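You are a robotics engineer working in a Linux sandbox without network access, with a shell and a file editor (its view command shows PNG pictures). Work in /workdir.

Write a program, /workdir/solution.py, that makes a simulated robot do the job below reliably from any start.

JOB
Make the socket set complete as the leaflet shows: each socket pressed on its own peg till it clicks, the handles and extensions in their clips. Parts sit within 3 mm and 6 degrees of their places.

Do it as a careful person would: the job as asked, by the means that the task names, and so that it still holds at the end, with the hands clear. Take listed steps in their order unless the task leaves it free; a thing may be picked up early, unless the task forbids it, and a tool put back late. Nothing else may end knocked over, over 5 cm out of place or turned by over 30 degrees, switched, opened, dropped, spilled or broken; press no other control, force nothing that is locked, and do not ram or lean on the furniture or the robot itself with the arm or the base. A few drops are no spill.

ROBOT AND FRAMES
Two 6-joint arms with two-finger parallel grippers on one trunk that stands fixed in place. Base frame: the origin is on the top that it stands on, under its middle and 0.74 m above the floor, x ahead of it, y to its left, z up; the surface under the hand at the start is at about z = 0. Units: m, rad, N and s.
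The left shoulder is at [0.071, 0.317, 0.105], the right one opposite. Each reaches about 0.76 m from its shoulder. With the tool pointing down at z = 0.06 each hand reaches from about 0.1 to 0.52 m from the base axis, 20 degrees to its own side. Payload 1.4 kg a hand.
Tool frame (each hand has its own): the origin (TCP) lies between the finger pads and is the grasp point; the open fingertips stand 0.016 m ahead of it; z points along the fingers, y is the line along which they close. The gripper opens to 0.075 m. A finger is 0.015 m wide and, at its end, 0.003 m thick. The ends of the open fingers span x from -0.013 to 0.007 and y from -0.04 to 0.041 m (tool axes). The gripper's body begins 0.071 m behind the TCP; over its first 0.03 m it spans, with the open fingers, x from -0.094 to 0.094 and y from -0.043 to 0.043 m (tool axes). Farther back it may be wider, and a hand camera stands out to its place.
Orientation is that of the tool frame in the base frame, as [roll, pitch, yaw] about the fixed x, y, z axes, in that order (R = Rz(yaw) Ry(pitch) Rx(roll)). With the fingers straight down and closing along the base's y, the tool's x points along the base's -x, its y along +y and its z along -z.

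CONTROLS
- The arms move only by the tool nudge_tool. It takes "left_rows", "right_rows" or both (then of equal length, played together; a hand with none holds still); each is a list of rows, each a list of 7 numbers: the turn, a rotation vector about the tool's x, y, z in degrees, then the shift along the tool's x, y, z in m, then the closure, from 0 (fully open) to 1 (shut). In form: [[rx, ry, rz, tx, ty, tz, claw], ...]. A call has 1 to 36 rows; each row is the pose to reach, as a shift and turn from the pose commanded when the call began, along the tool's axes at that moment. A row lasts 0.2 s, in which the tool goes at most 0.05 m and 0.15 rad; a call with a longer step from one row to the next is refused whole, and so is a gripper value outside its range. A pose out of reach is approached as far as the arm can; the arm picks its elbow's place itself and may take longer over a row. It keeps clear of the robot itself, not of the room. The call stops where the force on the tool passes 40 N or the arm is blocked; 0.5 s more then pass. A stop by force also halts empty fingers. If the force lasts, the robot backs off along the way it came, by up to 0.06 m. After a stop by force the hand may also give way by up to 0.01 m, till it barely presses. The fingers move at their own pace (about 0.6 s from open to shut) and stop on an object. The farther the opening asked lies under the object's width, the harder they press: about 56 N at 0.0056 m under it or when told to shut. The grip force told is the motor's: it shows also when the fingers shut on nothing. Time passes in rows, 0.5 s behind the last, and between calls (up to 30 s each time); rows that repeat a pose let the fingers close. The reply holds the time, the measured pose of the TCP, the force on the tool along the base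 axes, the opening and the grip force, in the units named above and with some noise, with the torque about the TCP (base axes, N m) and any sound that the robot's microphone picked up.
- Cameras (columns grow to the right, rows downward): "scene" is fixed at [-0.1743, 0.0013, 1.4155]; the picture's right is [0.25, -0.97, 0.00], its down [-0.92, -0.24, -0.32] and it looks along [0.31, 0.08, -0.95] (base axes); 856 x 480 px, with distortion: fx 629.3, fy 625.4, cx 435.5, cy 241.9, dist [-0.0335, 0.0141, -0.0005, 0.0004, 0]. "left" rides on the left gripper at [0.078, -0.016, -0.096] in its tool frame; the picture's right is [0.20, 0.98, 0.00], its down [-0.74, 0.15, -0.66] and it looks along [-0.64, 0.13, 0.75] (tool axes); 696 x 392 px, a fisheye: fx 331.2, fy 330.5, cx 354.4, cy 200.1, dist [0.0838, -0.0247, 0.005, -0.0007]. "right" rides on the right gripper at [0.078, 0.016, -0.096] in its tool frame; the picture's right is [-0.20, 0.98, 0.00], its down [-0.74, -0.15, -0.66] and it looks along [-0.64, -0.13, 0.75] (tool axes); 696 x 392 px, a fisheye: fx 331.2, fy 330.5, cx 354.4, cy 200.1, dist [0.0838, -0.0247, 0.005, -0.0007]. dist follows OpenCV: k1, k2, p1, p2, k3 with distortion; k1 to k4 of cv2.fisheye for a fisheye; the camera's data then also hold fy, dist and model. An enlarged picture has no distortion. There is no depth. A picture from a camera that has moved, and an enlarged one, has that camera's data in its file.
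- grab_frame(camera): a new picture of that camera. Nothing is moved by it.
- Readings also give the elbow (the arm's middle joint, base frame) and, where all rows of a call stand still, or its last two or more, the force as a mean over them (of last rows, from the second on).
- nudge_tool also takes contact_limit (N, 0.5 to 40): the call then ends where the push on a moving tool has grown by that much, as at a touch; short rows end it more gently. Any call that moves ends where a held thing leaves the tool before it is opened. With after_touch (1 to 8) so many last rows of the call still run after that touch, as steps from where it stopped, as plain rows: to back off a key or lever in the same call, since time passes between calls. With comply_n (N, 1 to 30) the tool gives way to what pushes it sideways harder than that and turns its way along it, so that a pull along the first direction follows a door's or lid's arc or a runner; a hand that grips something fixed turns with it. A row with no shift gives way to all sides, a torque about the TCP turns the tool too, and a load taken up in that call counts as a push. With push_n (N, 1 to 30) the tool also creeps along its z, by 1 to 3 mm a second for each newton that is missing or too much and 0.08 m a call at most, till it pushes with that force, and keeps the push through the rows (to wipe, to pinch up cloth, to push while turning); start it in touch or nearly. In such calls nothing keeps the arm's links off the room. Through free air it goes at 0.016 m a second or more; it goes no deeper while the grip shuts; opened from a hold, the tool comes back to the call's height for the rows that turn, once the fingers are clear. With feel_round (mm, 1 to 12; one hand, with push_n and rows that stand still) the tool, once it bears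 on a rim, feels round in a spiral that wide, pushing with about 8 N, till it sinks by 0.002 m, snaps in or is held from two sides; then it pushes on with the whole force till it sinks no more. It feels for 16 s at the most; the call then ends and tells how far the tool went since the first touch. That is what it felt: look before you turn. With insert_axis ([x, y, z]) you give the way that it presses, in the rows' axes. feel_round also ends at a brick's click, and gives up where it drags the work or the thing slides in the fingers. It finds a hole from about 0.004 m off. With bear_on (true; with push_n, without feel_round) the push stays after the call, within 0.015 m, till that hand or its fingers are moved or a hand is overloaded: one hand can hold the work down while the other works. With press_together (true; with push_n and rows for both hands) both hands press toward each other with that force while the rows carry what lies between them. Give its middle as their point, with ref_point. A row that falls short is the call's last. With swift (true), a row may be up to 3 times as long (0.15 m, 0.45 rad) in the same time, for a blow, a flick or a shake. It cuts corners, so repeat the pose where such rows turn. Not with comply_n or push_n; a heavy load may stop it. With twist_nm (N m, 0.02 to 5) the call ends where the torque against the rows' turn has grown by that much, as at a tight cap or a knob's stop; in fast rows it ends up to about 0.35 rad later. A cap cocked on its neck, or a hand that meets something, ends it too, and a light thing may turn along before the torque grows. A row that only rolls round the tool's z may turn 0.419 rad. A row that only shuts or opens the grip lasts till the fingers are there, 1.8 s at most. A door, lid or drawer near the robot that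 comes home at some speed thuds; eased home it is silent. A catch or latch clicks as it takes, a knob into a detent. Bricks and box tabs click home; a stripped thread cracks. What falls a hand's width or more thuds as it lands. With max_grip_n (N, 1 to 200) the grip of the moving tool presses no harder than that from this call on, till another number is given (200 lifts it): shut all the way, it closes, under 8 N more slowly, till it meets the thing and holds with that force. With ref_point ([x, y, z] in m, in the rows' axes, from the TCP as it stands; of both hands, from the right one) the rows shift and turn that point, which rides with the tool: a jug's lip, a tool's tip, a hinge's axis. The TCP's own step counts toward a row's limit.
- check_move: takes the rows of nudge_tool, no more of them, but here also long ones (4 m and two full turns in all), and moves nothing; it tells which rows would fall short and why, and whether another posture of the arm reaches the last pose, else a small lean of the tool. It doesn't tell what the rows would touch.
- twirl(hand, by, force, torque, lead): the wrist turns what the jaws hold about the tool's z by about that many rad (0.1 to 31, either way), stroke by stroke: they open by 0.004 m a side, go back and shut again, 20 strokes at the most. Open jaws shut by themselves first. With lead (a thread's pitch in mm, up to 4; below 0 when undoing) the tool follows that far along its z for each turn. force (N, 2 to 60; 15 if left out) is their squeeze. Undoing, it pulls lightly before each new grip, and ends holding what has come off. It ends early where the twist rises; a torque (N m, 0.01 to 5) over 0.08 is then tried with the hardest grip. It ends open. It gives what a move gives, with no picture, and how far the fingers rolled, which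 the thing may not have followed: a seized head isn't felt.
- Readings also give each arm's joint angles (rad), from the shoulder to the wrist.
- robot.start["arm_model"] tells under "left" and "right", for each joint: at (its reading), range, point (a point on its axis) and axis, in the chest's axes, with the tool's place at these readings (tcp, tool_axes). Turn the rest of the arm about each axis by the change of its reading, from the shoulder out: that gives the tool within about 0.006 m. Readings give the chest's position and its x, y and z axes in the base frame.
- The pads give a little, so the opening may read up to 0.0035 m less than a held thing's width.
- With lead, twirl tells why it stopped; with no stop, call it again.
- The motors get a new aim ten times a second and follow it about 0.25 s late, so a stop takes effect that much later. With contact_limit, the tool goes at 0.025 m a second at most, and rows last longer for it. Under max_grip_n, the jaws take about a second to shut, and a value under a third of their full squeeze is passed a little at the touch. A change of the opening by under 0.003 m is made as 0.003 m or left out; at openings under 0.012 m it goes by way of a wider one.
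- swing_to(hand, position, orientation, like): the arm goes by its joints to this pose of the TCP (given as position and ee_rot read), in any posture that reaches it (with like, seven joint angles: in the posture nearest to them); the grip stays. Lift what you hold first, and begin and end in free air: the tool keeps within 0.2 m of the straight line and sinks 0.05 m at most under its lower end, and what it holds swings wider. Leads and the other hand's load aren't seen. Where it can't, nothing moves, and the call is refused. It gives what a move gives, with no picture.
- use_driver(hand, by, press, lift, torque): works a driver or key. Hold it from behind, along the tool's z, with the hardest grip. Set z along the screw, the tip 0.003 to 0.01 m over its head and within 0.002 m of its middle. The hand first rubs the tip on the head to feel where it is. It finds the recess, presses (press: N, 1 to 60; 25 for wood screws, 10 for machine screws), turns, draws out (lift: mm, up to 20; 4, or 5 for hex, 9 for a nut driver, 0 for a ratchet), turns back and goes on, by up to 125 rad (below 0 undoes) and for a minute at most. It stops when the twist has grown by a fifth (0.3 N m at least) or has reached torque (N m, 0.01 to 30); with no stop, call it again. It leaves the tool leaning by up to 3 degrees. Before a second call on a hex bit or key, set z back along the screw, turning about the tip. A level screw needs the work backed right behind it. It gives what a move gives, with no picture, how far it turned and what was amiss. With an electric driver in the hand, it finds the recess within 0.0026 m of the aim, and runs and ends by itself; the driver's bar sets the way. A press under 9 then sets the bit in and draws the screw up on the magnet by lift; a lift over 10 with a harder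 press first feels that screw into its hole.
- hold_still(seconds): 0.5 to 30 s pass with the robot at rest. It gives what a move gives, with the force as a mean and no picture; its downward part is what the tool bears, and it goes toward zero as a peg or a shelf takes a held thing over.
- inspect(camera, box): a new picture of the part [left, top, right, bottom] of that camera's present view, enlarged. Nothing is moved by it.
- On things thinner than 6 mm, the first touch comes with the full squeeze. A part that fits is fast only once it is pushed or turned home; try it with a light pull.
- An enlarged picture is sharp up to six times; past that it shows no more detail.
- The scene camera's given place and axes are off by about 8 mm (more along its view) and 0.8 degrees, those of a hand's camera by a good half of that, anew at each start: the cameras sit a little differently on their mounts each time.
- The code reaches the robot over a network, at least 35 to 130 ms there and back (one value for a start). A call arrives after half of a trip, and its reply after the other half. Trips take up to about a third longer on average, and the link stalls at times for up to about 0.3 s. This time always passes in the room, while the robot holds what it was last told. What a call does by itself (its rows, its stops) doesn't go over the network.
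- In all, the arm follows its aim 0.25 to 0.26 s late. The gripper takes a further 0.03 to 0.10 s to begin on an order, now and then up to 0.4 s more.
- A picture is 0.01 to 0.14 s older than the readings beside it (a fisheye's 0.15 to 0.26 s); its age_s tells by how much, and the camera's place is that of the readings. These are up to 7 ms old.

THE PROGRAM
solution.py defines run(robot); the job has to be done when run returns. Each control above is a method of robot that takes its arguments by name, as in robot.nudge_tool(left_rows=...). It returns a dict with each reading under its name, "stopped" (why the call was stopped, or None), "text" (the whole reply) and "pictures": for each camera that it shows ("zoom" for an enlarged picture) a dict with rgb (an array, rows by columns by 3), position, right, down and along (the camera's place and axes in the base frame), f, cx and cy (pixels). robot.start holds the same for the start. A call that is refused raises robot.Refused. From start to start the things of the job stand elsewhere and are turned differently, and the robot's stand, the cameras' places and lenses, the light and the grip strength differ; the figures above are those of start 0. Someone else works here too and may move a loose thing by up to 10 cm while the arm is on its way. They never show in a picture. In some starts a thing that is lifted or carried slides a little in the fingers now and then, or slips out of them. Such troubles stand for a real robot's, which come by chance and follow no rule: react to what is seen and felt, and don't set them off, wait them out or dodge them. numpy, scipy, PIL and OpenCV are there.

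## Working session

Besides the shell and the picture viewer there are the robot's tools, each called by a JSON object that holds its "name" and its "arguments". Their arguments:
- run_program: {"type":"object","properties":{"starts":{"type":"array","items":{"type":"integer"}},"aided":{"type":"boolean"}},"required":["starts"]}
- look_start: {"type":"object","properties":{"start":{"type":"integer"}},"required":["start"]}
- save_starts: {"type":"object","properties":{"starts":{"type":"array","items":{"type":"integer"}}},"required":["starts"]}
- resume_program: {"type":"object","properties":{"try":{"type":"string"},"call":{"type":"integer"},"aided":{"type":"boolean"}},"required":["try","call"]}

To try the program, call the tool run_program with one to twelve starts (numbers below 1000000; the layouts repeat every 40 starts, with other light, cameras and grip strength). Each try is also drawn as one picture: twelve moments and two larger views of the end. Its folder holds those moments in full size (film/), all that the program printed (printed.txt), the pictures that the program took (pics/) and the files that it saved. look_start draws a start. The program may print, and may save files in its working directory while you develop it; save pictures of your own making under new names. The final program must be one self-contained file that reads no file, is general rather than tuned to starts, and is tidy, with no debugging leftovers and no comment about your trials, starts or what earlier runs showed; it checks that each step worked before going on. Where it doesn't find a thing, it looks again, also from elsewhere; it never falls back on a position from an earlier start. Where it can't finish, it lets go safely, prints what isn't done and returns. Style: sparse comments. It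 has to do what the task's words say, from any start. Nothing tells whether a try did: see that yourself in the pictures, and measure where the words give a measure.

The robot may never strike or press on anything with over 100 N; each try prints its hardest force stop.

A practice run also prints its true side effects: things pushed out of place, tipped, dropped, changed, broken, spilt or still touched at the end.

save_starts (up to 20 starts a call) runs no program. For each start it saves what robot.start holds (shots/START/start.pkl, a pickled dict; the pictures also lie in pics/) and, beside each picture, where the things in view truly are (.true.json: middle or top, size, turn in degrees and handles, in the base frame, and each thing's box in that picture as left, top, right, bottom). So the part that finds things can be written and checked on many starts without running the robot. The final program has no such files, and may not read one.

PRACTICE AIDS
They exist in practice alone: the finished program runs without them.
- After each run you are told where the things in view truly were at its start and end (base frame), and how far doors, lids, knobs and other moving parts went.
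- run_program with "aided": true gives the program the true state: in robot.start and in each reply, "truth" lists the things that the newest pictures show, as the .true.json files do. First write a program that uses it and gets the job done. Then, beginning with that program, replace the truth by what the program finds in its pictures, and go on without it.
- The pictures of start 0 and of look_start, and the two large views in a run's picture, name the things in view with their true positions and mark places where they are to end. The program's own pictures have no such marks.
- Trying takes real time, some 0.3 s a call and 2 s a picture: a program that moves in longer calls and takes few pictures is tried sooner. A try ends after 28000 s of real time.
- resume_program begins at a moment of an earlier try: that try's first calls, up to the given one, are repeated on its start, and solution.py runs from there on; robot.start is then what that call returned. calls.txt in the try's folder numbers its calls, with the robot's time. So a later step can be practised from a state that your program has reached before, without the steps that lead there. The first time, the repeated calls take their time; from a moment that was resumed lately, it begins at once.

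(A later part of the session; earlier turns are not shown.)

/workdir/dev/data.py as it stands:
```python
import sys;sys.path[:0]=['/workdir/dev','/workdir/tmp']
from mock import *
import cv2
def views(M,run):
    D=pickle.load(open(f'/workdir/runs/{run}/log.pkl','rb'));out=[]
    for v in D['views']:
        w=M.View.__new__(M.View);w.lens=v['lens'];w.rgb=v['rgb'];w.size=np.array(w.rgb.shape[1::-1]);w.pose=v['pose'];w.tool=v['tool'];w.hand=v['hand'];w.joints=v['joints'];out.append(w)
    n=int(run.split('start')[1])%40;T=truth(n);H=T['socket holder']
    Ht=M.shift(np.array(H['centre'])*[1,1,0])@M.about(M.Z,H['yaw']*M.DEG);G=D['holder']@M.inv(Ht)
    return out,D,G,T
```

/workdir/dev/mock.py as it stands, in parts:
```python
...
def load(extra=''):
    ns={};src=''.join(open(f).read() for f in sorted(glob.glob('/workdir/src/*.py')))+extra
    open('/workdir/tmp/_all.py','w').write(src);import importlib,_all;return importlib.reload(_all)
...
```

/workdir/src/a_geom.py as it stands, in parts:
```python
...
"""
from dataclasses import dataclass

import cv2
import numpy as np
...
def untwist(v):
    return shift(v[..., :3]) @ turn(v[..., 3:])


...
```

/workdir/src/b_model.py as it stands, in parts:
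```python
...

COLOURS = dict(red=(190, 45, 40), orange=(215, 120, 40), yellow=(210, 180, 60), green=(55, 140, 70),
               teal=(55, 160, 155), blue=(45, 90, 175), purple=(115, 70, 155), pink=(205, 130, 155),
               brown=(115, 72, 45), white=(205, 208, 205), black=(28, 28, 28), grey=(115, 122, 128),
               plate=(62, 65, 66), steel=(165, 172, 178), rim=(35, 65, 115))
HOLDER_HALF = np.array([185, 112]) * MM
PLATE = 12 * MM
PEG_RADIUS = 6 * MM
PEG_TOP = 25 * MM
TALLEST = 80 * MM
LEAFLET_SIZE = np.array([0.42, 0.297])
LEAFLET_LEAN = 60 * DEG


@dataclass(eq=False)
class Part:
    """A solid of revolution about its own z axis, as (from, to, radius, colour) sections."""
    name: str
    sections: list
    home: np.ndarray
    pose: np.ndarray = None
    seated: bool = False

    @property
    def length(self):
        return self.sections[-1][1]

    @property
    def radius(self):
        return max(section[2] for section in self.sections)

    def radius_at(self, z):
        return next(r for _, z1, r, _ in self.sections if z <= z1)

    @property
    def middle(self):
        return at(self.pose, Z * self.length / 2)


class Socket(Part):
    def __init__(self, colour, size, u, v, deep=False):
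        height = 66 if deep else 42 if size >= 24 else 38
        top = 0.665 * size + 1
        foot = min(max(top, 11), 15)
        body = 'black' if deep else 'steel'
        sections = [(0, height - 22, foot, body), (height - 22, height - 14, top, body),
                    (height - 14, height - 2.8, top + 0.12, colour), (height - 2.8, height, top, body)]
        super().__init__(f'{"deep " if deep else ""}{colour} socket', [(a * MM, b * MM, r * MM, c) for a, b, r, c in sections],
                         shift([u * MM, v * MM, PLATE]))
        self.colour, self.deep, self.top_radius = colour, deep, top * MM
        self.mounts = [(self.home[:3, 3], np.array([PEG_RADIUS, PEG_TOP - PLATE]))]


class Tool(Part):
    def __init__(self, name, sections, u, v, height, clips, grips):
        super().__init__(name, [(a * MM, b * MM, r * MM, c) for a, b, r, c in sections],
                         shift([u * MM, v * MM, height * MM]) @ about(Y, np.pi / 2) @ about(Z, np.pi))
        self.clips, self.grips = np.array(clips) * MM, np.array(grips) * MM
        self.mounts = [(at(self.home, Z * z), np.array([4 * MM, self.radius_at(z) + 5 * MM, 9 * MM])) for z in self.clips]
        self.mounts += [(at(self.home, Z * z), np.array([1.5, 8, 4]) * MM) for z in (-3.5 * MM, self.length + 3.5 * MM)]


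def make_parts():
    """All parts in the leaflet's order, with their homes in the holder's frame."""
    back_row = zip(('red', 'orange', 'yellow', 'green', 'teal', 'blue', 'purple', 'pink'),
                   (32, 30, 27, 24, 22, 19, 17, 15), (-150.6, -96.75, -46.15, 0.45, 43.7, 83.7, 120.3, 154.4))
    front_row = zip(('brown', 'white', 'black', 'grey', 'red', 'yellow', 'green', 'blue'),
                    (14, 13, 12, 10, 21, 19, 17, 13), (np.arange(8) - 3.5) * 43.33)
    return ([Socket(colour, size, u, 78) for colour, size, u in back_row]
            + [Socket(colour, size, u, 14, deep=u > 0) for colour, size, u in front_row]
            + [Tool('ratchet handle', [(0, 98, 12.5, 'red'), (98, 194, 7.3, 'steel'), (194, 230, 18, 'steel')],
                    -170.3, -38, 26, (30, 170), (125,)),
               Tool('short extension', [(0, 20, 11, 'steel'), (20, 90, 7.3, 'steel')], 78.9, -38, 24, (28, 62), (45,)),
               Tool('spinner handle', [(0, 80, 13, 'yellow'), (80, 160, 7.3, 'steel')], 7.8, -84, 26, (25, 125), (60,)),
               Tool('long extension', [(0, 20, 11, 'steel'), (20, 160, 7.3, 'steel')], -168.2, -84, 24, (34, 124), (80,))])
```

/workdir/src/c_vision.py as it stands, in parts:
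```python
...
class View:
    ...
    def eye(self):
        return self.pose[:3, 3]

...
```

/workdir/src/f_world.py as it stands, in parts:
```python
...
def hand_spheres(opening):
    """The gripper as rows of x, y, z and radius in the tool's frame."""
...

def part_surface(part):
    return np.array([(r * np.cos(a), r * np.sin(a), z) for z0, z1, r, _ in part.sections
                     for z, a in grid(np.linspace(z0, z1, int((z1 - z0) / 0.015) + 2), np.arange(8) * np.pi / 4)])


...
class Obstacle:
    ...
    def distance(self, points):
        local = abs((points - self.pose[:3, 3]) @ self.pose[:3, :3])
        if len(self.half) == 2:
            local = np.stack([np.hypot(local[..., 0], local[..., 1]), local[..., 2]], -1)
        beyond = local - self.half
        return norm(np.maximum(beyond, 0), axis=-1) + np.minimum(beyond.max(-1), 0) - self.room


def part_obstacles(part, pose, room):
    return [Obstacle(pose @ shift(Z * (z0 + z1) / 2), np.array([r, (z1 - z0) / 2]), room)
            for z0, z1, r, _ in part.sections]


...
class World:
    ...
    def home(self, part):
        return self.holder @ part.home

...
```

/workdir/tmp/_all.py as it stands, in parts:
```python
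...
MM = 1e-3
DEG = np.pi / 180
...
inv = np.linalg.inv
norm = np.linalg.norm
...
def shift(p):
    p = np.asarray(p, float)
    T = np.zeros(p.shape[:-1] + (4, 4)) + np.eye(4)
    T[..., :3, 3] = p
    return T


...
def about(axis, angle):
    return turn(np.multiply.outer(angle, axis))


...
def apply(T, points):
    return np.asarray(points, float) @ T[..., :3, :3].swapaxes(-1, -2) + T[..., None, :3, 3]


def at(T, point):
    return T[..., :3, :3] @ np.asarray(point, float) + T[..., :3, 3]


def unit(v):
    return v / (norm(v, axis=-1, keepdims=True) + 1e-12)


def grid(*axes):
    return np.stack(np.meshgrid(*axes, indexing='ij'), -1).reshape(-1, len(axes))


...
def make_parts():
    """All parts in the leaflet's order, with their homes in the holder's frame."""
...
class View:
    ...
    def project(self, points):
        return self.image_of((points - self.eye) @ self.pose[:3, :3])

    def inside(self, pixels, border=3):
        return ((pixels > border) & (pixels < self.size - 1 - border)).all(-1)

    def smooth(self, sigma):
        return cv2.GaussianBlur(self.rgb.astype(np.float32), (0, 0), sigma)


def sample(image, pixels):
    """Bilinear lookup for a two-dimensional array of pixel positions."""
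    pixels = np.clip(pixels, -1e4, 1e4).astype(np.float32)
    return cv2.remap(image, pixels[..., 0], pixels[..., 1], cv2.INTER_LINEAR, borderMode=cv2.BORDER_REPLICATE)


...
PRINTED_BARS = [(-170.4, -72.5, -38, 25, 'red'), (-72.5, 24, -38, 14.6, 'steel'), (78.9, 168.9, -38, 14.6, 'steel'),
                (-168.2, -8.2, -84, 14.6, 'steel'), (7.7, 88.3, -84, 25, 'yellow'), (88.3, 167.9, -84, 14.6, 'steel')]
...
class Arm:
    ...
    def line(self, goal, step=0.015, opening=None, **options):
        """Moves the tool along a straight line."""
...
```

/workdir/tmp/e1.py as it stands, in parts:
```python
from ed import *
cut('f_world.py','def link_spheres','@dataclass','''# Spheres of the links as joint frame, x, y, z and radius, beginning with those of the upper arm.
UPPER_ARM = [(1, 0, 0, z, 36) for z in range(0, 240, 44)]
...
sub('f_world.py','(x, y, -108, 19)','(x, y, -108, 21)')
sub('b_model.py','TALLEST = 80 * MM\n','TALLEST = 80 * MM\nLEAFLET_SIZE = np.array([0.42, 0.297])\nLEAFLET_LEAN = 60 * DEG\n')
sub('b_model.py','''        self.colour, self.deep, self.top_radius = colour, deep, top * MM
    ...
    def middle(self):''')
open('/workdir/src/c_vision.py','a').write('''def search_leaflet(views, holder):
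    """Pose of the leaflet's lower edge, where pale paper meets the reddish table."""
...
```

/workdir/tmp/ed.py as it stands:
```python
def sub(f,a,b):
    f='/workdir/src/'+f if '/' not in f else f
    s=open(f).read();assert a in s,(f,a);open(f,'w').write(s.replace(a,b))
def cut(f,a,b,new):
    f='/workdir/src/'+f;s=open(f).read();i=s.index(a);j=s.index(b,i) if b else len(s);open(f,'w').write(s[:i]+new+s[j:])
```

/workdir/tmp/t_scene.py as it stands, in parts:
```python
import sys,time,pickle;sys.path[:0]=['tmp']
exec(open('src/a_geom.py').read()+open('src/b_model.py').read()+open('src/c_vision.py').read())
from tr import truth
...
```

```bash
cd /workdir; cat > tmp/t3.py <<'E'
import sys;sys.path[:0]=['/workdir/dev']
from data import *
M=load();from _all import *
np.set_printoptions(linewidth=200,suppress=True)
RUNS=['013_start3','015_start55','015_start105']+[f'016_start{n}' for n in(40,52,73,69,62,46)]
parts=make_parts();tab={};sw=[]
for run in RUNS:
    V,D,G,T=views(M,run);H=D['holder']
    bar=np.vstack([grid(np.arange(u0+4,u1-3,4.),[v],[12])*MM for u0,u1,v,w,c in PRINTED_BARS if c=='steel'])
    for hand in('left','right'):
        vs=[v for v in V if v.hand==hand];w=[];tb=[]
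        for v in vs[:10]:
            p=v.project(apply(H,bar));k=v.inside(p)&(p[:,1]<160)
            if k.sum()>30:
                c=sample(v.smooth(.8),p[k][None])[0];c=c[c.sum(1)>np.percentile(c.sum(1),50)];w.append(np.median(c,0))
        w=np.array(w);g=np.array([170,173,175])/np.median(w,0)
        for v in vs[10:]:
            c=v.rgb[:150].reshape(-1,3).astype(float);c=c[c[:,0]>1.25*c[:,2]]
            if len(c)>5000: tb.append(np.median(c,0)*g)
        print(run,hand,np.median(w,0).round(),w.std(0).round(),'table',np.median(tb,0).round(),np.std(tb,0).round())
        for s in parts[:12]:
            t=T.get(s.colour+'-banded socket')
            if not t: continue
            c0=at(G,t['centre'])*[1,1,0]
            for v in vs:
                d=unit((v.eye-c0)*[1,1,0]);P=np.array([c0+d*s.top_radius+Z*(s.length-.009),c0+Z*s.length+np.cross(d,Z)*s.top_radius*.87,c0+Z*s.length,c0+d*s.top_radius+Z*.012]);p=v.project(P)
                sl=np.arccos(unit(v.eye-P[0])[2])
                if v.inside(p).all() and p[0,1]<150 and norm(v.eye-c0)<.33 and sl>.45: tab.setdefault(s.colour,[]).append(sample(v.smooth(.6),p[None])[0]*g)
for k,c in tab.items():
    c=np.array(c);print(k,len(c),np.median(c[:,0],0).round(),np.percentile(c[:,0].sum(1)/3,[10,90]).round(),'top',np.median(c[:,1],0).round(),np.percentile(c[:,1].sum(1)/3,[10,90]).round(),'hole',np.median(c[:,2],0).round(),'body',np.median(c[:,3],0).round())
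    sw.append(np.vstack([cv2.resize(c[np.random.default_rng(0).permutation(len(c))[:40].tolist()*1,j][None],(1200,20),interpolation=0) for j in(0,1)]))
cv2.imwrite('tmp/a.png',np.vstack(sw)[...,::-1])
E
python tmp/t3.py
```

```text
013_start3 left [176. 183. 185.] [ 9. 10. 10.] table [118.  80.  70.] [11.  8.  8.]
013_start3 right [168. 169. 171.] [9. 9. 9.] table [118.  78.  68.] [7. 5. 5.]
015_start55 left [163. 162. 164.] [9. 8. 8.] table [124.  78.  63.] [7. 5. 5.]
015_start55 right [181. 176. 174.] [11. 11. 10.] table [104.  67.  55.] [6. 5. 4.]
015_start105 left [183. 183. 179.] [11. 11. 11.] table [104.  67.  54.] [9. 6. 5.]
015_start105 right [197. 198. 194.] [8. 8. 8.] table [114.  74.  59.] [6. 5. 4.]
016_start40 left [185. 186. 188.] [6. 6. 6.] table [127.  85.  74.] [8. 8. 8.]
016_start40 right [185. 189. 193.] [9. 8. 8.] table [129.  87.  77.] [11.  8.  7.]
016_start52 left [196. 194. 195.] [9. 9. 9.] table [127.  85.  73.] [7. 5. 5.]
016_start52 right [179. 175. 175.] [12. 12. 12.] table [117.  77.  66.] [6. 5. 4.]
016_start73 left [163. 171. 179.] [8. 8. 8.] table [120.  80.  70.] [11.  9.  8.]
016_start73 right [164. 168. 179.] [20. 19. 18.] table [120.  80.  70.] [8. 6. 6.]
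016_start69 left [172. 171. 176.] [10.  9.  9.] table [112.  76.  67.] [10.  7.  7.]
016_start69 right [167. 174. 181.] [14. 13. 12.] table [116.  80.  71.] [9. 7. 7.]
016_start62 left [169. 173. 179.] [12. 12. 12.] table [118.  77.  66.] [6. 4. 4.]
016_start62 right [173. 187. 198.] [7. 8. 8.] table [106.  69.  60.] [8. 6. 5.]
016_start46 left [194. 207. 218.] [12. 12. 12.] table [129.  91.  83.] [8. 7. 6.]
016_start46 right [153. 174. 189.] [6. 6. 6.] table [126.  87.  79.] [7. 6. 5.]
red 28 [74.  4.  1.] [23. 35.] top [136. 140. 143.] [ 63. 197.] hole [61. 67. 73.] body [34. 18. 13.]
yellow 21 [108.  81.   1.] [42. 96.] top [137. 142. 145.] [107. 175.] hole [64. 71. 77.] body [42. 27. 26.]
teal 23 [17. 70. 70.] [34. 75.] top [139. 143. 147.] [ 69. 156.] hole [44. 49. 54.] body [67. 40. 35.]
purple 22 [49. 24. 51.] [34. 53.] top [121. 120. 120.] [ 87. 187.] hole [39. 43. 49.] body [60. 37. 33.]
brown 36 [52. 23.  6.] [16. 48.] top [116. 116. 119.] [ 78. 164.] hole [34. 38. 44.] body [60. 37. 32.]
black 23 [19. 12. 11.] [ 6. 27.] top [124. 124. 125.] [ 79. 169.] hole [38. 43. 47.] body [74. 48. 40.]
green 22 [14. 69. 28.] [28. 45.] top [142. 145. 149.] [131. 175.] hole [57. 61. 68.] body [50. 30. 26.]
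blue 29 [ 7. 33. 76.] [31. 58.] top [141. 140. 142.] [101. 171.] hole [49. 56. 61.] body [59. 37. 31.]
pink 35 [124.  65.  84.] [ 73. 112.] top [137. 138. 140.] [121. 164.] hole [39. 43. 50.] body [68. 45. 41.]
white 36 [123. 117. 113.] [101. 151.] top [131. 128. 127.] [ 91. 165.] hole [40. 46. 52.] body [71. 45. 38.]
orange 21 [119.  53.   1.] [38. 75.] top [143. 145. 150.] [106. 162.] hole [82. 85. 90.] body [45. 28. 25.]
grey 8 [56. 56. 59.] [48. 80.] top [125. 120. 120.] [101. 155.] hole [17. 24. 30.] body [68. 45. 41.][ WARN:0@2.240] global loadsave.cpp:1063 imwrite_ Unsupported depth image for selected encoder is fallbacked to CV_8U.
```

View /workdir/tmp/a.png

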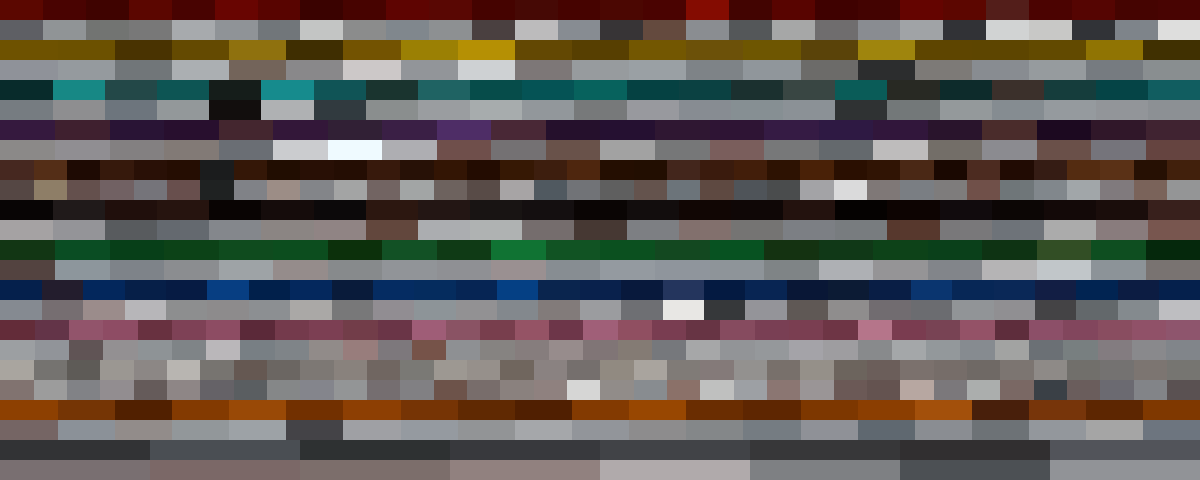

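```bash
cd /workdir; cat > tmp/m4.py <<'E'
import sys;sys.path[:0]=['/workdir/dev']
from data import *
M=load();from _all import *
RUNS=['013_start3','015_start55','015_start105']+[f'016_start{n}' for n in(40,52,73,69,62,46)]
best={}
for run in RUNS:
    V,D,G,T=views(M,run)
    for k,L,z in(('ratchet handle',.23,.0125),('spinner handle',.16,.013),('long extension',.16,.009),('short extension',.09,.009)):
        P=G@shift(np.r_[T[k]['centre'][:2],z])@about(Z,T[k]['yaw']*DEG)
        for v in V:
            p=v.project(apply(P,[[-L/2,0,0],[L/2,0,0],[0,0,0]]))
            if not(v.inside(p,10).all() and (p[:,1]<150+.5*abs(p[:,0]-350)).all()):continue
            e=at(inv(P),v.eye);a,b=np.meshgrid(np.arange(-.125,.125,.00018),np.arange(.022,-.022,-.00018))
            side=unit(np.cross(e,X))
            im=cv2.remap(v.rgb,*np.float32(v.project(apply(P,a[...,None]*X+b[...,None]*side))).transpose(2,0,1),cv2.INTER_CUBIC)
            for x in range(0,int(L*1000)+1,10):
                c=int((x/1000-L/2+.125)/.00018);cv2.line(im,(c,0),(c,14 if x%50 else 30),(0,255,0),1)
            for y in range(-20,21,5): c=int((.022-y/1000)/.00018);cv2.line(im,(0,c),(20,c),(0,255,0),1)
            best.setdefault(k,[]).append((norm(e)+abs(e[0]),im,np.degrees(np.arctan2(e[1],e[2]))))
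out=[]
for k,b in best.items():
    b.sort(key=lambda t:t[0]);out.append(b[0][1]);print(k,b[0][2])
b=sorted(best['ratchet handle'],key=lambda t:t[0]-abs(t[2])*.006);out.append(b[0][1]);print(b[0][2])
cv2.imwrite('tmp/a.png',np.vstack(out)[...,::-1])
E
python tmp/m4.py
```

```text
ratchet handle -29.209489919145575
spinner handle -35.58567276452935
long extension -26.700775836289765
short extension -29.62539032943787
-36.40943505402764
```

View /workdir/tmp/a.png

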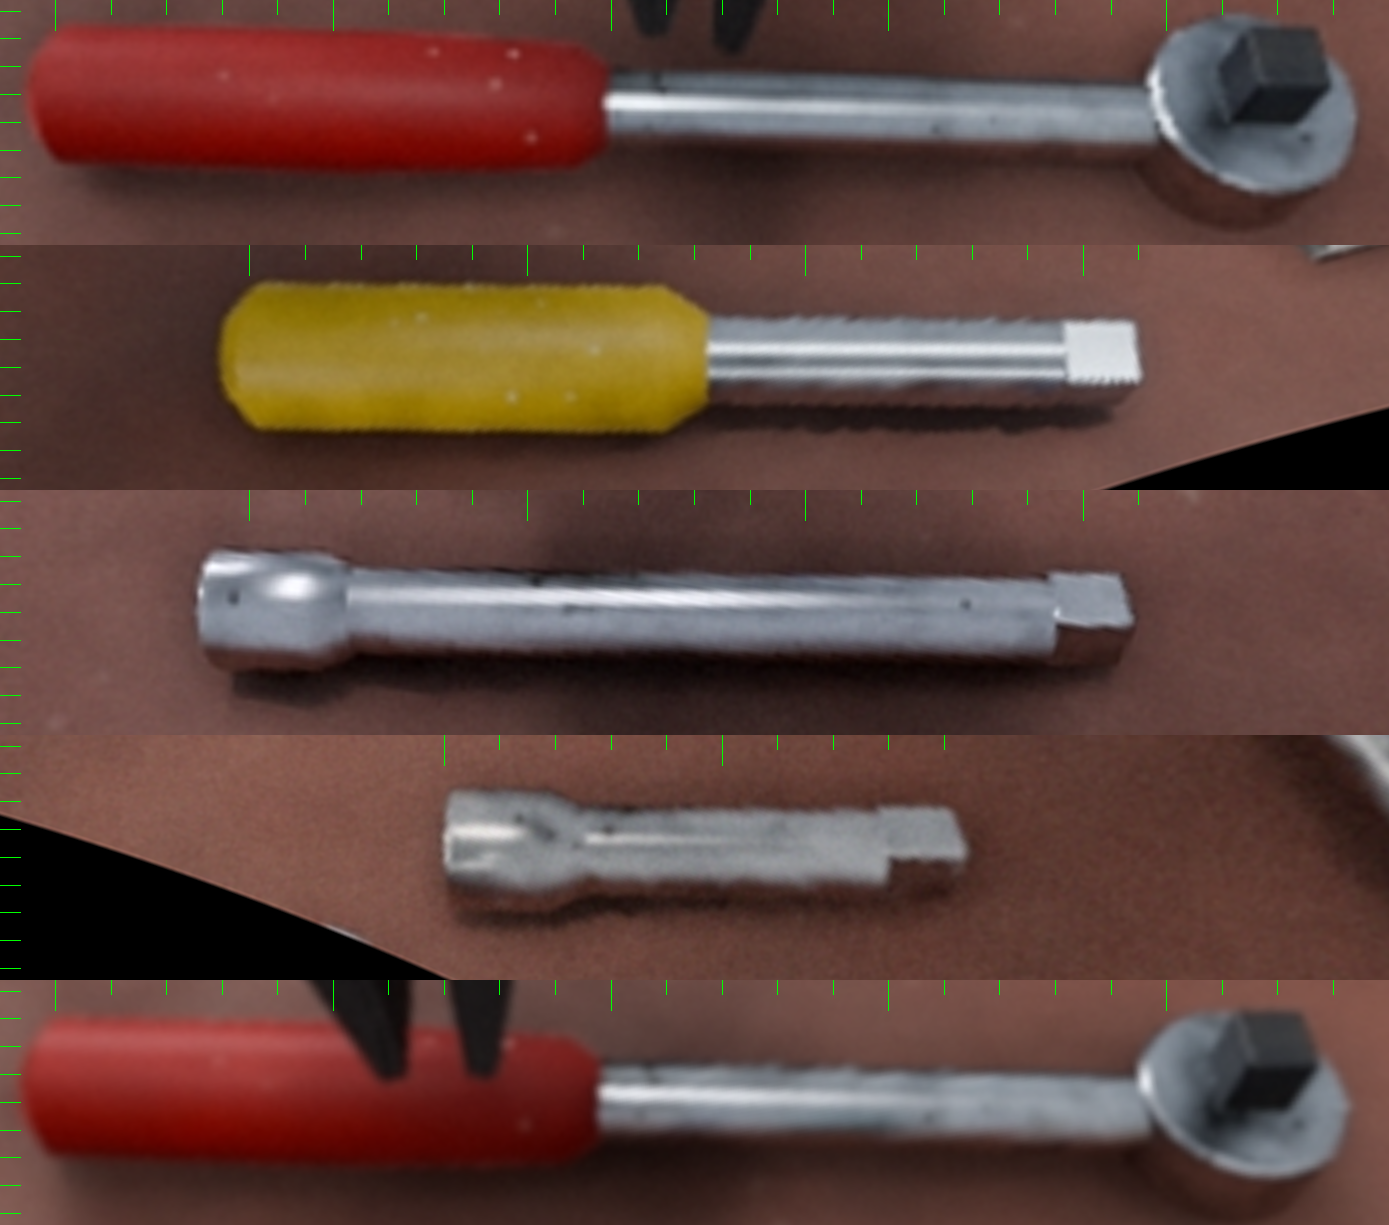

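```bash
cd /workdir; python - <<'E'
import sys;sys.path[:0]=['tmp']
from ed import *
cut('b_model.py','COLOURS =','HOLDER_HALF','''COLOURS = dict(red=(190, 45, 40), orange=(215, 120, 40), yellow=(210, 180, 60), green=(55, 140, 70),
               teal=(55, 160, 155), blue=(45, 90, 175), purple=(115, 70, 155), pink=(205, 130, 155),
               brown=(115, 72, 45), white=(205, 208, 205), black=(28, 28, 28), grey=(115, 122, 128),
               plate=(62, 65, 66), steel=(165, 172, 178), rim=(35, 65, 115))
# How the parts' surfaces look, from deep shade to full light.
SHADES = dict(red=[(42, 2, 1), (115, 8, 3), (195, 50, 45)], orange=[(72, 32, 1), (160, 72, 3), (220, 120, 40)],
              yellow=[(62, 46, 1), (155, 120, 4), (205, 180, 65)], green=[(8, 42, 17), (20, 100, 40), (55, 145, 70)],
              teal=[(10, 42, 42), (24, 100, 100), (55, 165, 160)], blue=[(4, 20, 48), (10, 48, 112), (45, 92, 180)],
              purple=[(32, 15, 36), (68, 34, 78), (115, 70, 155)], pink=[(88, 45, 58), (160, 86, 112), (210, 135, 160)],
              brown=[(30, 13, 3), (72, 33, 9), (100, 55, 22)], white=[(96, 91, 88), (150, 146, 142), (225, 225, 222)],
              grey=[(42, 42, 44), (70, 71, 75), (108, 113, 118)], black=[(2, 2, 2), (19, 13, 12), (40, 39, 39)],
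              steel=[(92, 94, 98), (150, 155, 160), (255, 255, 255)])
''')
cut('b_model.py','class Tool(Part)','def make_parts','''class Tool(Part):
    def __init__(self, name, sections, home, pitch, clips, grips):
        super().__init__(name, [(a * MM, b * MM, r * MM, c) for a, b, r, c in sections], shift(np.array(home) * MM) @ LYING)
        self.clips, self.grips = np.array(clips) * MM, np.array(grips) * MM
        self.rest = shift(Z * self.sections[0][2]) @ about(Y, pitch * DEG) @ LYING
        self.mounts = [(at(self.home, Z * z), np.array([4 * MM, self.radius_at(z) + 5 * MM, 9 * MM])) for z in self.clips]
        self.mounts += [(at(self.home, Z * z), np.array([1.5, 8, 4]) * MM) for z in (-3.5 * MM, self.length + 3.5 * MM)]


''')
cut('b_model.py',"            + [Tool('ratchet",None,'''            + [Tool('ratchet handle', [(0, 98, 12.3, 'red'), (98, 194, 7, 'steel'), (194, 230, 18, None)],
                    (-170.3, -38, 26), 0.7, (30, 170), (125,)),
               Tool('short extension', [(0, 20, 11, 'steel'), (20, 76, 8, 'steel'), (76, 90, 6.4, 'steel')],
                    (78.9, -38, 24), 3.5, (28, 62), (45,)),
               Tool('spinner handle', [(0, 80, 13, 'yellow'), (80, 146, 8, 'steel'), (146, 160, 6.4, 'steel')],
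                    (7.8, -84, 26), 0, (25, 125), (60,)),
               Tool('long extension', [(0, 20, 11, 'steel'), (20, 146, 8, 'steel'), (146, 160, 6.4, 'steel')],
                    (-168.2, -84, 24), 1.8, (34, 124), (80,))])


''')
sub('b_model.py','LEAFLET_LEAN = 60 * DEG\n','LEAFLET_LEAN = 60 * DEG\nLYING = about(Y, np.pi / 2) @ about(Z, np.pi)\n')
sub('b_model.py','''        self.mounts = [(self.home[:3, 3]''','''        self.rest = np.eye(4)
        self.mounts = [(self.home[:3, 3]''')
sub('b_model.py','''    def radius_at(''','''    @property
    def key(self):
        """The section that is easiest to recognise."""
        return max(self.sections, key=lambda s: (s[3] == getattr(self, 'colour', self.sections[0][3]), s[2] > 0 and s[1] - s[0]))

    def radius_at(''')
cut('b_model.py','''    @property
    def key''','    def radius_at','')
sub('b_model.py','''        self.rest = np.eye(4)
''','''        self.rest, self.key = np.eye(4), self.sections[2]
''')
sub('b_model.py','''        self.rest = shift(Z * self.sections[0][2])''','''        self.key = self.sections[self.sections[0][3] == 'steel']
        self.rest = shift(Z * self.sections[0][2])''')
open('src/d_parts.py','w').write('''# ---------------------------------------------------------------- recognising parts

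@cache
def likeness(colour):
    """How well each coded pixel value suits a surface; the last entry is for pixels that the hand covers."""
    cube = grid(*[np.arange(2, 256, 4)] * 3).astype(np.float32)
    dark, middle, light = SHADES[colour]
    shades = np.vstack([np.linspace(dark, middle, 8), np.linspace(middle, light, 12)])
    miss = np.min([norm(cube - shade, axis=1) / (9 + 0.075 * norm(shade)) for shade in shades], 0)
    return np.append(1 / (1 + miss ** 4), np.nan).astype(np.float32)


def colour_codes(view, gain, covered):
    r, g, b = np.moveaxis(np.clip(view.smooth(0.6) * gain / 4, 0, 63).astype(np.int32), -1, 0)
    codes = np.where(covered, -1, (r * 64 + g) * 64 + b)
    codes[[0, -1]] = codes[:, [0, -1]] = -1
    return codes


def likeness_at(view, colour, points):
    x, y = np.moveaxis(np.clip(view.project(points) + 0.5, 0, view.size - 1).astype(int), -1, 0)
    return likeness(colour)[view.codes[y, x]]


def on_side(angles, radius, heights):
    a, z = grid(np.multiply(angles, DEG), heights).T
    return np.c_[radius * np.cos(a), radius * np.sin(a), z]


def features(part, upward):
    """Patches as (colour, points in it, points around it, is an end face), with x towards the eye."""
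    found = []
    for k, (z0, z1, r, colour) in enumerate(part.sections):
        if colour is None or z1 - z0 < 9 * MM or (upward and colour == 'steel'):
            continue
        heights = np.linspace(z0 + 3 * MM, z1 - 3 * MM, int((z1 - z0) / 0.016) + 2)
        ends = [z for j, z in ((k - 1, z0 - 4 * MM), (k + 1, z1 + 4 * MM))
                if not 0 <= j < len(part.sections) or part.sections[j][3] not in (colour, None)]
        around = np.vstack([on_side([-90, 90], r + 3.5 * MM, heights), on_side([-30, 0, 30], r, ends)])
        found.append((colour, on_side(np.linspace(-1, 1, 4) * (32 if colour == 'steel' else 50), r, heights), around, False))
    if upward:
        _, _, r, colour = part.sections[-1 if upward > 0 else 0]
        z = [part.length * (upward > 0)]
        found.append((colour, on_side(range(0, 360, 36), 0.9 * r - 0.8 * MM, z),
                      on_side(range(80, 281, 40), r + 3 * MM, z), True))
    return found


def nearness(view, points):
    return np.clip((0.46 - norm(view.eye - points, axis=-1)) / 0.25, 0, 1)


def agreement(part, poses, views):
    """How well the views show the part at each pose (0 to 1), and how well they could show it. All poses stand alike."""
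    upward = int(round(poses[0, 2, 2] / 1.4))
    patches = features(part, upward)
    middles = at(poses, Z * part.length / 2)
    sums, weights = np.zeros((2, len(patches), len(poses)))
    for view in views:
        weight = nearness(view, middles) * view.inside(view.project(middles), -40)
        k = np.flatnonzero(weight)
        if not len(k):
            continue
        sight = unit(view.eye - middles[k])
        along = (sight * poses[k, :3, 2]).sum(1)
        facing = ((sight + Z)[:, None] @ poses[k, :3, :3])[:, 0]
        frames = poses[k] @ about(Z, np.arctan2(facing[:, 1], facing[:, 0]))
        for j, (colour, within, around, end) in enumerate(patches):
            a, b = (likeness_at(view, colour, apply(frames, points)) for points in (within, around))
            seen = np.isfinite(a).mean(1)
            w = weight[k] * seen ** 2 * np.clip(2 * (abs(along) if end else np.sqrt(1 - along ** 2)) - 0.3, 0, 1)
            sums[j, k] += w * (np.nansum(a, 1) / (seen * len(within) + 1e-6) - np.nansum(b, 1) / (np.isfinite(b).sum(1) + 1e-6))
            weights[j, k] += w
    return np.exp(np.log(np.maximum(sums / (weights + 0.15), 0.02)).mean(0)), weights.min(0)


def stances(part, fallen):
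    """Groups of poses in which the part can rest, with its key section over the origin."""
    def spun(T, count):
        return about(Z, np.arange(count) * 2 * np.pi / count) @ shift(-at(T, Z * np.mean(part.key[:2])) * [1, 1, 0]) @ T

    if isinstance(part, Tool):
        return [spun(part.rest, 60)]
    return [spun(part.rest, 1)] + fallen * [spun(shift(Z * part.length) @ about(X, np.pi), 1),
                                            spun(shift(Z * part.radius) @ LYING, 24)]


def locate(part, views, spots, fallen=False, count=4):
    """Likely poses of the part on the given spots, as (score, pose) with the best first."""
    z0, z1, radius, colour = part.key
    found = []
    for group in stances(part, fallen):
        centres = spots + at(group[0], Z * (z0 + z1) / 2)
        sums, weights = np.zeros((2, len(spots)))
        for view in views:
            weight = nearness(view, centres)
            k = np.flatnonzero(weight)
            value = likeness_at(view, colour, centres[k] + (len(group) == 1) * radius * unit((view.eye - centres[k]) * [1, 1, 0]))
            sums[k] += weight[k] * np.nan_to_num(value)
            weights[k] += weight[k] * np.isfinite(value)
        value = sums / (weights + 0.3)
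        likely = np.argsort(-value)[:max(1, min((value > 0.25).sum(), 30000 // len(group), 4000))]
        poses = (shift(spots[likely])[:, None] @ group).reshape(-1, 4, 4)
        scores = agreement(part, poses, views)[0]
        middles = at(poses, Z * part.length / 2)
        for _ in range(count):
            best = scores.argmax()
            if scores[best] < 0.1:
                break
            found.append(polish(part, poses[best], views))
            scores[(norm(middles - middles[best], axis=1) < 0.022) & (poses[:, :3, 2] @ poses[best, :3, 2] > 0)] = 0
    return sorted(found, key=lambda item: -item[0])


def polish(part, pose, views):
    """Slides and turns the part on its surface to where it agrees best, as (score, pose)."""
    for step in (2.5 * MM, 1.2 * MM, 0.6 * MM):
        k = np.arange(-2, 3) * step
        moves = grid(k, k, [0], [0], [0], k[::2] / part.length if abs(pose[2, 2]) < 0.7 else [0])
        pivot = shift(at(pose, Z * part.length / 2))
        poses = pivot @ untwist(moves) @ inv(pivot) @ pose
        scores = agreement(part, poses, views)[0]
        pose = poses[scores.argmax()]
    return scores.max(), pose


''')
sub('a_geom.py','from dataclasses import dataclass\n','from dataclasses import dataclass\nfrom functools import cache\n')
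# hand cover
sub('f_world.py','def part_surface','''def hand_cover(view, opening):
    """The pixels of a hand camera's view that its own fingers cover."""
    points = hand_spheres(opening)
    mask = np.zeros(view.size[::-1], np.uint8)
    for group in (points[:, 1] > 0, points[:, 1] < 0):
        for low, high in ((-0.021, 0.02), (-0.06, -0.019)):
            pixels = view.project(apply(view.tool, points[group & (points[:, 2] > low) & (points[:, 2] < high), :3]))
            cv2.fillConvexPoly(mask, cv2.convexHull(np.clip(pixels, -5e3, 5e3).astype(np.int32)), 1)
    pixels = view.project(apply(view.tool, grid([-0.09, 0.012], np.linspace(-0.05, 0.05, 5), [-0.056, -0.075])))
    cv2.fillConvexPoly(mask, cv2.convexHull(np.clip(pixels, -5e3, 5e3).astype(np.int32)), 1)
    return cv2.dilate(mask, np.ones((9, 9), np.uint8)) > 0


def part_surface''')
open('src/c_vision.py','a').write('''def white_balance(views, holder):
    """Gains that give the holder's pale bars their known colour."""
    bars = np.vstack([grid(np.arange(u0 + 4, u1 - 3, 4.0) * MM, [v * MM], [PLATE])
                      for u0, u1, v, _, colour in PRINTED_BARS if colour == 'steel'])
    seen = []
    for view in views:
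        pixels = view.project(apply(holder, bars))
        seen.extend(sample(view.smooth(0.8), pixels[None])[0][view.inside(pixels)])
    seen = np.array(seen)
    brightness = seen.sum(1)
    return np.array([170, 173, 175]) / np.median(seen[brightness > 0.8 * np.percentile(brightness, 85)], 0)


''')
E
cat >> dev/data.py <<'E'
RUNS=['013_start3','015_start55','015_start105']+[f'016_start{n}' for n in(40,52,73,69,62,46)]
def coded(M,run):
    V,D,G,T=views(M,run)
    for h in('left','right'):
        vs=[v for v in V if v.hand==h];g=M.white_balance(vs[:10],D['holder'])
        for v in vs: v.codes=M.colour_codes(v,g,M.hand_cover(v,0.005));v.gain=g
    return V,D,G,T
def true_pose(M,p,G,T):
    t=T.get(p.name) or T.get(p.name.replace(' socket','-banded socket'))
    if t is None: return None
    P=G@M.shift(np.r_[t['centre'][:2],0])@M.about(M.Z,t['yaw']*M.DEG)
    return P if isinstance(p,M.Socket) else P@M.shift([-p.length/2,0,0])@p.rest
E
cat > tmp/t4.py <<'E'
import sys;sys.path[:0]=['/workdir/dev']
from data import *
M=load();from _all import *
for run in RUNS[int(sys.argv[1]):int(sys.argv[2])]:
    V,D,G,T=coded(M,run);H=D['holder'];t=time.time()
    if len(sys.argv)>3:
        im=[np.where((v.codes<0)[...,None],v.rgb//2+np.uint8([0,90,0]),v.rgb) for v in(V[3],V[13])];cv2.imwrite('tmp/a.png',np.hstack(im)[...,::-1])
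    spots=grid(np.arange(0,.62,.004),H[1,3]+np.arange(-.6,.6,.004),[0]);spots=spots[(abs(apply(inv(H),spots)[:,:2])>HOLDER_HALF).any(1)]
    print(run)
    for p in make_parts():
        f=locate(p,V,spots);P=true_pose(M,p,G,T);s=''
        for sc,Q in f[:3]:
            e=norm(at(Q,Z*p.length/2)-at(P,Z*p.length/2))*1e3 if P is not None else -1
            s+=f' {sc:.2f}'+(f'({e:.1f},{np.degrees(np.arccos(min(1,Q[:3,2]@P[:3,2]))):.0f})' if 0<=e<20 else '')
        print(f' {p.name[:9]}:{s};',end='')
    print('\n',round(time.time()-t))
E
python tmp/t4.py 0 2 1
```

```text
013_start3
 red socke: 0.79(2.9,0); orange so: 0.74(2.5,0); yellow so: 0.82(1.7,0) 0.21 0.19; green soc: 0.70(0.6,0); teal sock: 0.84(0.3,0); blue sock: 0.60(0.5,0); purple so: 0.81(3.9,0); pink sock: 0.62(0.9,0) 0.19 0.14; brown soc: 0.80(2.8,0) 0.23 0.18; white soc: 0.75(0.9,0) 0.40 0.39; black soc: 0.76(0.8,0) 0.43 0.39; grey sock: 0.72 0.35 0.31; deep red : 0.52; deep yell: 0.51; deep gree: 0.53; deep blue: 0.51; ratchet h: 0.76(6.7,0) 0.62 0.61(10.2,0); short ext: 0.89(2.0,3) 0.81 0.74; spinner h: 0.64(2.4,2) 0.46(19.0,2) 0.21; long exte: 0.90(4.5,1) 0.70(3.8,175) 0.57;
 20
015_start55
 red socke: 0.73(0.8,0); orange so: 0.78(1.8,0); yellow so: 0.84(1.7,0) 0.22 0.20; green soc: 0.66(0.8,0); teal sock: 0.78(0.9,0); blue sock: 0.72(0.7,0); purple so: 0.79(1.3,0); pink sock: 0.79(1.7,0); brown soc: 0.77(0.6,0) 0.31 0.24; white soc: 0.69(1.6,0) 0.37 0.31; black soc: 0.71(1.2,0) 0.37 0.37; grey sock: 0.80 0.32 0.32; deep red : 0.51; deep yell: 0.56; deep gree: 0.60; deep blue: 0.59; ratchet h: 0.76(0.7,1) 0.55(18.3,1) 0.49; short ext: 0.88(0.7,1) 0.77 0.77; spinner h: 0.70(2.7,1) 0.45(19.2,1) 0.20; long exte: 0.92(0.8,1) 0.72(2.0,175) 0.59;
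 15
```

View /workdir/tmp/a.png

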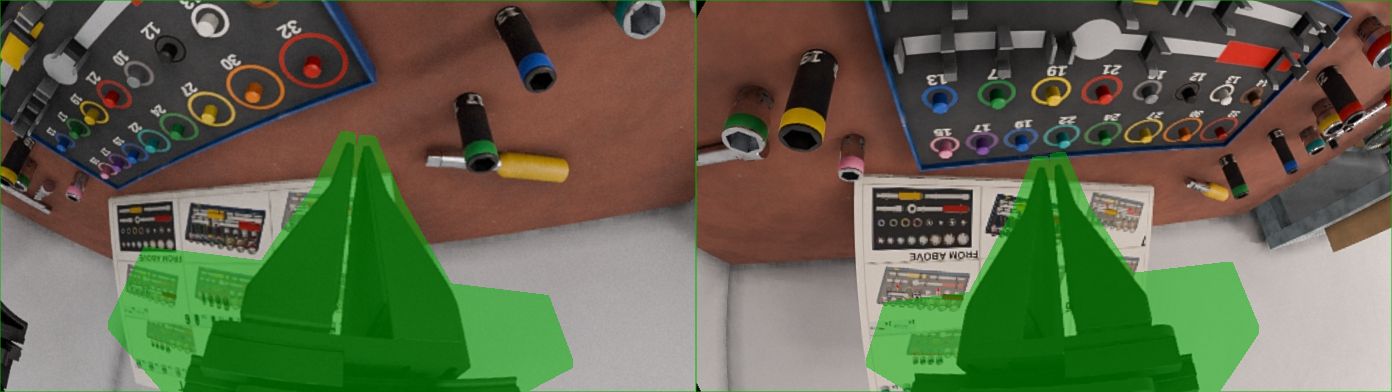

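```bash
cd /workdir; sed -i 's/grid(\[-0.09, 0.012\], np.linspace(-0.05, 0.05, 5), \[-0.056, -0.075\])/grid([-0.09, 0.007], np.linspace(-0.045, 0.045, 5), [-0.064, -0.075])/' src/f_world.py
cat > tmp/t4.py <<'E'
import sys;sys.path[:0]=['/workdir/dev']
from data import *
M=load();from _all import *
for run in RUNS[int(sys.argv[1]):int(sys.argv[2])]:
    V,D,G,T=coded(M,run);H=D['holder'];t=time.time()
    spots=grid(np.arange(0,.62,.004),H[1,3]+np.arange(-.6,.6,.004),[0]);spots=spots[(abs(apply(inv(H),spots)[:,:2])>HOLDER_HALF).any(1)]
    s=run;out={}
    for p in sorted(make_parts(),key=lambda p:(-p.length,-p.radius)):
        f=locate(p,V,spots,count=2);P=true_pose(M,p,G,T);sc,Q=f[0];out[p.name]=Q
        for o in part_obstacles(p,Q,0.008): spots=spots[o.distance(spots+Z*o.pose[2,3])>0]
        e=norm(at(Q,Z*p.length/2)-at(P,Z*p.length/2))*1e3 if P is not None else -1
        s2=f[1][0] if len(f)>1 else 0
        if sc<.55 or e>4 or s2>sc-.25: s+=f' | {p.name[:9]} {sc:.2f} {s2:.2f} e={e:.1f}'
    print(s,round(time.time()-t));pickle.dump(out,open(f'runs/{run}/found.pkl','wb'))
E
python tmp/t4.py 0 5 & sleep 1; python tmp/t4.py 5 9; wait
```

```text
016_start73 | ratchet h 0.67 0.53 e=2.7 | spinner h 0.73 0.49 e=0.7 | long exte 0.60 0.54 e=281.8 | short ext 0.82 0.73 e=0.6 | deep red  0.50 0.00 e=-1.0 | deep gree 0.53 0.00 e=-1.0 | deep blue 0.48 0.00 e=-1.0 | purple so 0.71 0.17 e=4.0 28
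016_start69 | ratchet h 0.62 0.49 e=2.2 | spinner h 0.74 0.53 e=1.7 | long exte 0.89 0.69 e=3.8 | short ext 0.86 0.65 e=2.3 | deep red  0.52 0.00 e=-1.0 | deep yell 0.54 0.00 e=-1.0 | deep blue 0.51 0.00 e=-1.0 21
016_start62 | ratchet h 0.70 0.52 e=0.8 | spinner h 0.77 0.52 e=2.7 | long exte 0.93 0.73 e=2.3 | deep gree 0.51 0.00 e=-1.0 | deep blue 0.50 0.00 e=-1.0 21
016_start46 | ratchet h 0.61 0.52 e=3.8 | long exte 0.58 0.51 e=440.0 | short ext 0.86 0.75 e=2.7 | deep red  0.51 0.00 e=-1.0 | deep yell 0.47 0.00 e=-1.0 | deep gree 0.47 0.00 e=-1.0 | deep blue 0.44 0.00 e=-1.0 20
013_start3 | ratchet h 0.76 0.62 e=6.7 | spinner h 0.64 0.46 e=2.4 | long exte 0.90 0.71 e=4.5 | short ext 0.89 0.67 e=2.0 | deep red  0.52 0.00 e=-1.0 | deep yell 0.51 0.00 e=-1.0 | deep gree 0.53 0.00 e=-1.0 | deep blue 0.51 0.00 e=-1.0 25
015_start55 | ratchet h 0.76 0.55 e=0.7 | spinner h 0.70 0.45 e=2.7 | long exte 0.92 0.72 e=0.8 | short ext 0.88 0.71 e=0.7 | deep red  0.50 0.00 e=-1.0 18
015_start105 | ratchet h 0.76 0.58 e=1.7 | long exte 0.91 0.67 e=0.6 | short ext 0.89 0.64 e=0.7 | deep yell 0.52 0.00 e=-1.0 20
016_start40 | ratchet h 0.56 0.45 e=6.1 | spinner h 0.30 0.20 e=11.3 | long exte 0.90 0.71 e=3.4 | short ext 0.85 0.63 e=4.6 | deep red  0.43 0.00 e=-1.0 | deep yell 0.49 0.00 e=-1.0 | deep gree 0.52 0.00 e=-1.0 | deep blue 0.49 0.00 e=-1.0 22
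016_start52 | ratchet h 0.63 0.48 e=1.2 | spinner h 0.69 0.44 e=2.9 | short ext 0.79 0.63 e=0.8 | deep red  0.44 0.00 e=-1.0 | deep gree 0.45 0.00 e=-1.0 | deep blue 0.55 0.00 e=-1.0 17
```

```bash
cd /workdir; cat > tmp/m5.py <<'E'
import sys;sys.path[:0]=['/workdir/dev']
from data import *
M=load();from _all import *
def virt(v,c,half,n=230):
    d=unit(c-v.eye);r=unit(np.cross(d,Z));dn=np.cross(d,r)
    a,b=np.meshgrid(np.linspace(-half,half,n),np.linspace(-half,half,n))
    return cv2.remap(v.rgb,*np.float32(v.project(c+a[...,None]*r+b[...,None]*dn)).transpose(2,0,1),cv2.INTER_CUBIC)
rows=[]
for run,name in eval(sys.argv[1]):
    V,D,G,T=coded(M,run);p=next(p for p in make_parts() if p.name.startswith(name));P=true_pose(M,p,G,T)
    if P is None: P=pickle.load(open(f'runs/{run}/found.pkl','rb'))[p.name]
    c=at(P,Z*p.length/2);r=[(agreement(p,P[None],[v]),v) for v in V];r.sort(key=lambda t:-t[0][1][0]);ims=[]
    for (s,w),v in r[:6]:
        im=virt(v,c,p.length*.65);cv2.putText(im,f'{s[0]:.2f} {w[0]:.2f}',(3,15),0,.5,(0,255,0));ims.append(im)
    rows.append(np.hstack(ims));print(run,name,agreement(p,P[None],V))
cv2.imwrite('tmp/a.png',np.vstack(rows)[...,::-1])
E
python tmp/m5.py "[('016_start73','long'),('016_start46','long'),('016_start40','spin'),('016_start46','deep blue')]"
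```

```text
016_start73 long (array([0.80059894]), array([3.1637642]))
016_start46 long (array([0.67811242]), array([2.32549148]))
016_start40 spin (array([0.45541546]), array([4.42492245]))
016_start46 deep blue (array([0.43879384]), array([7.76151817]))
```

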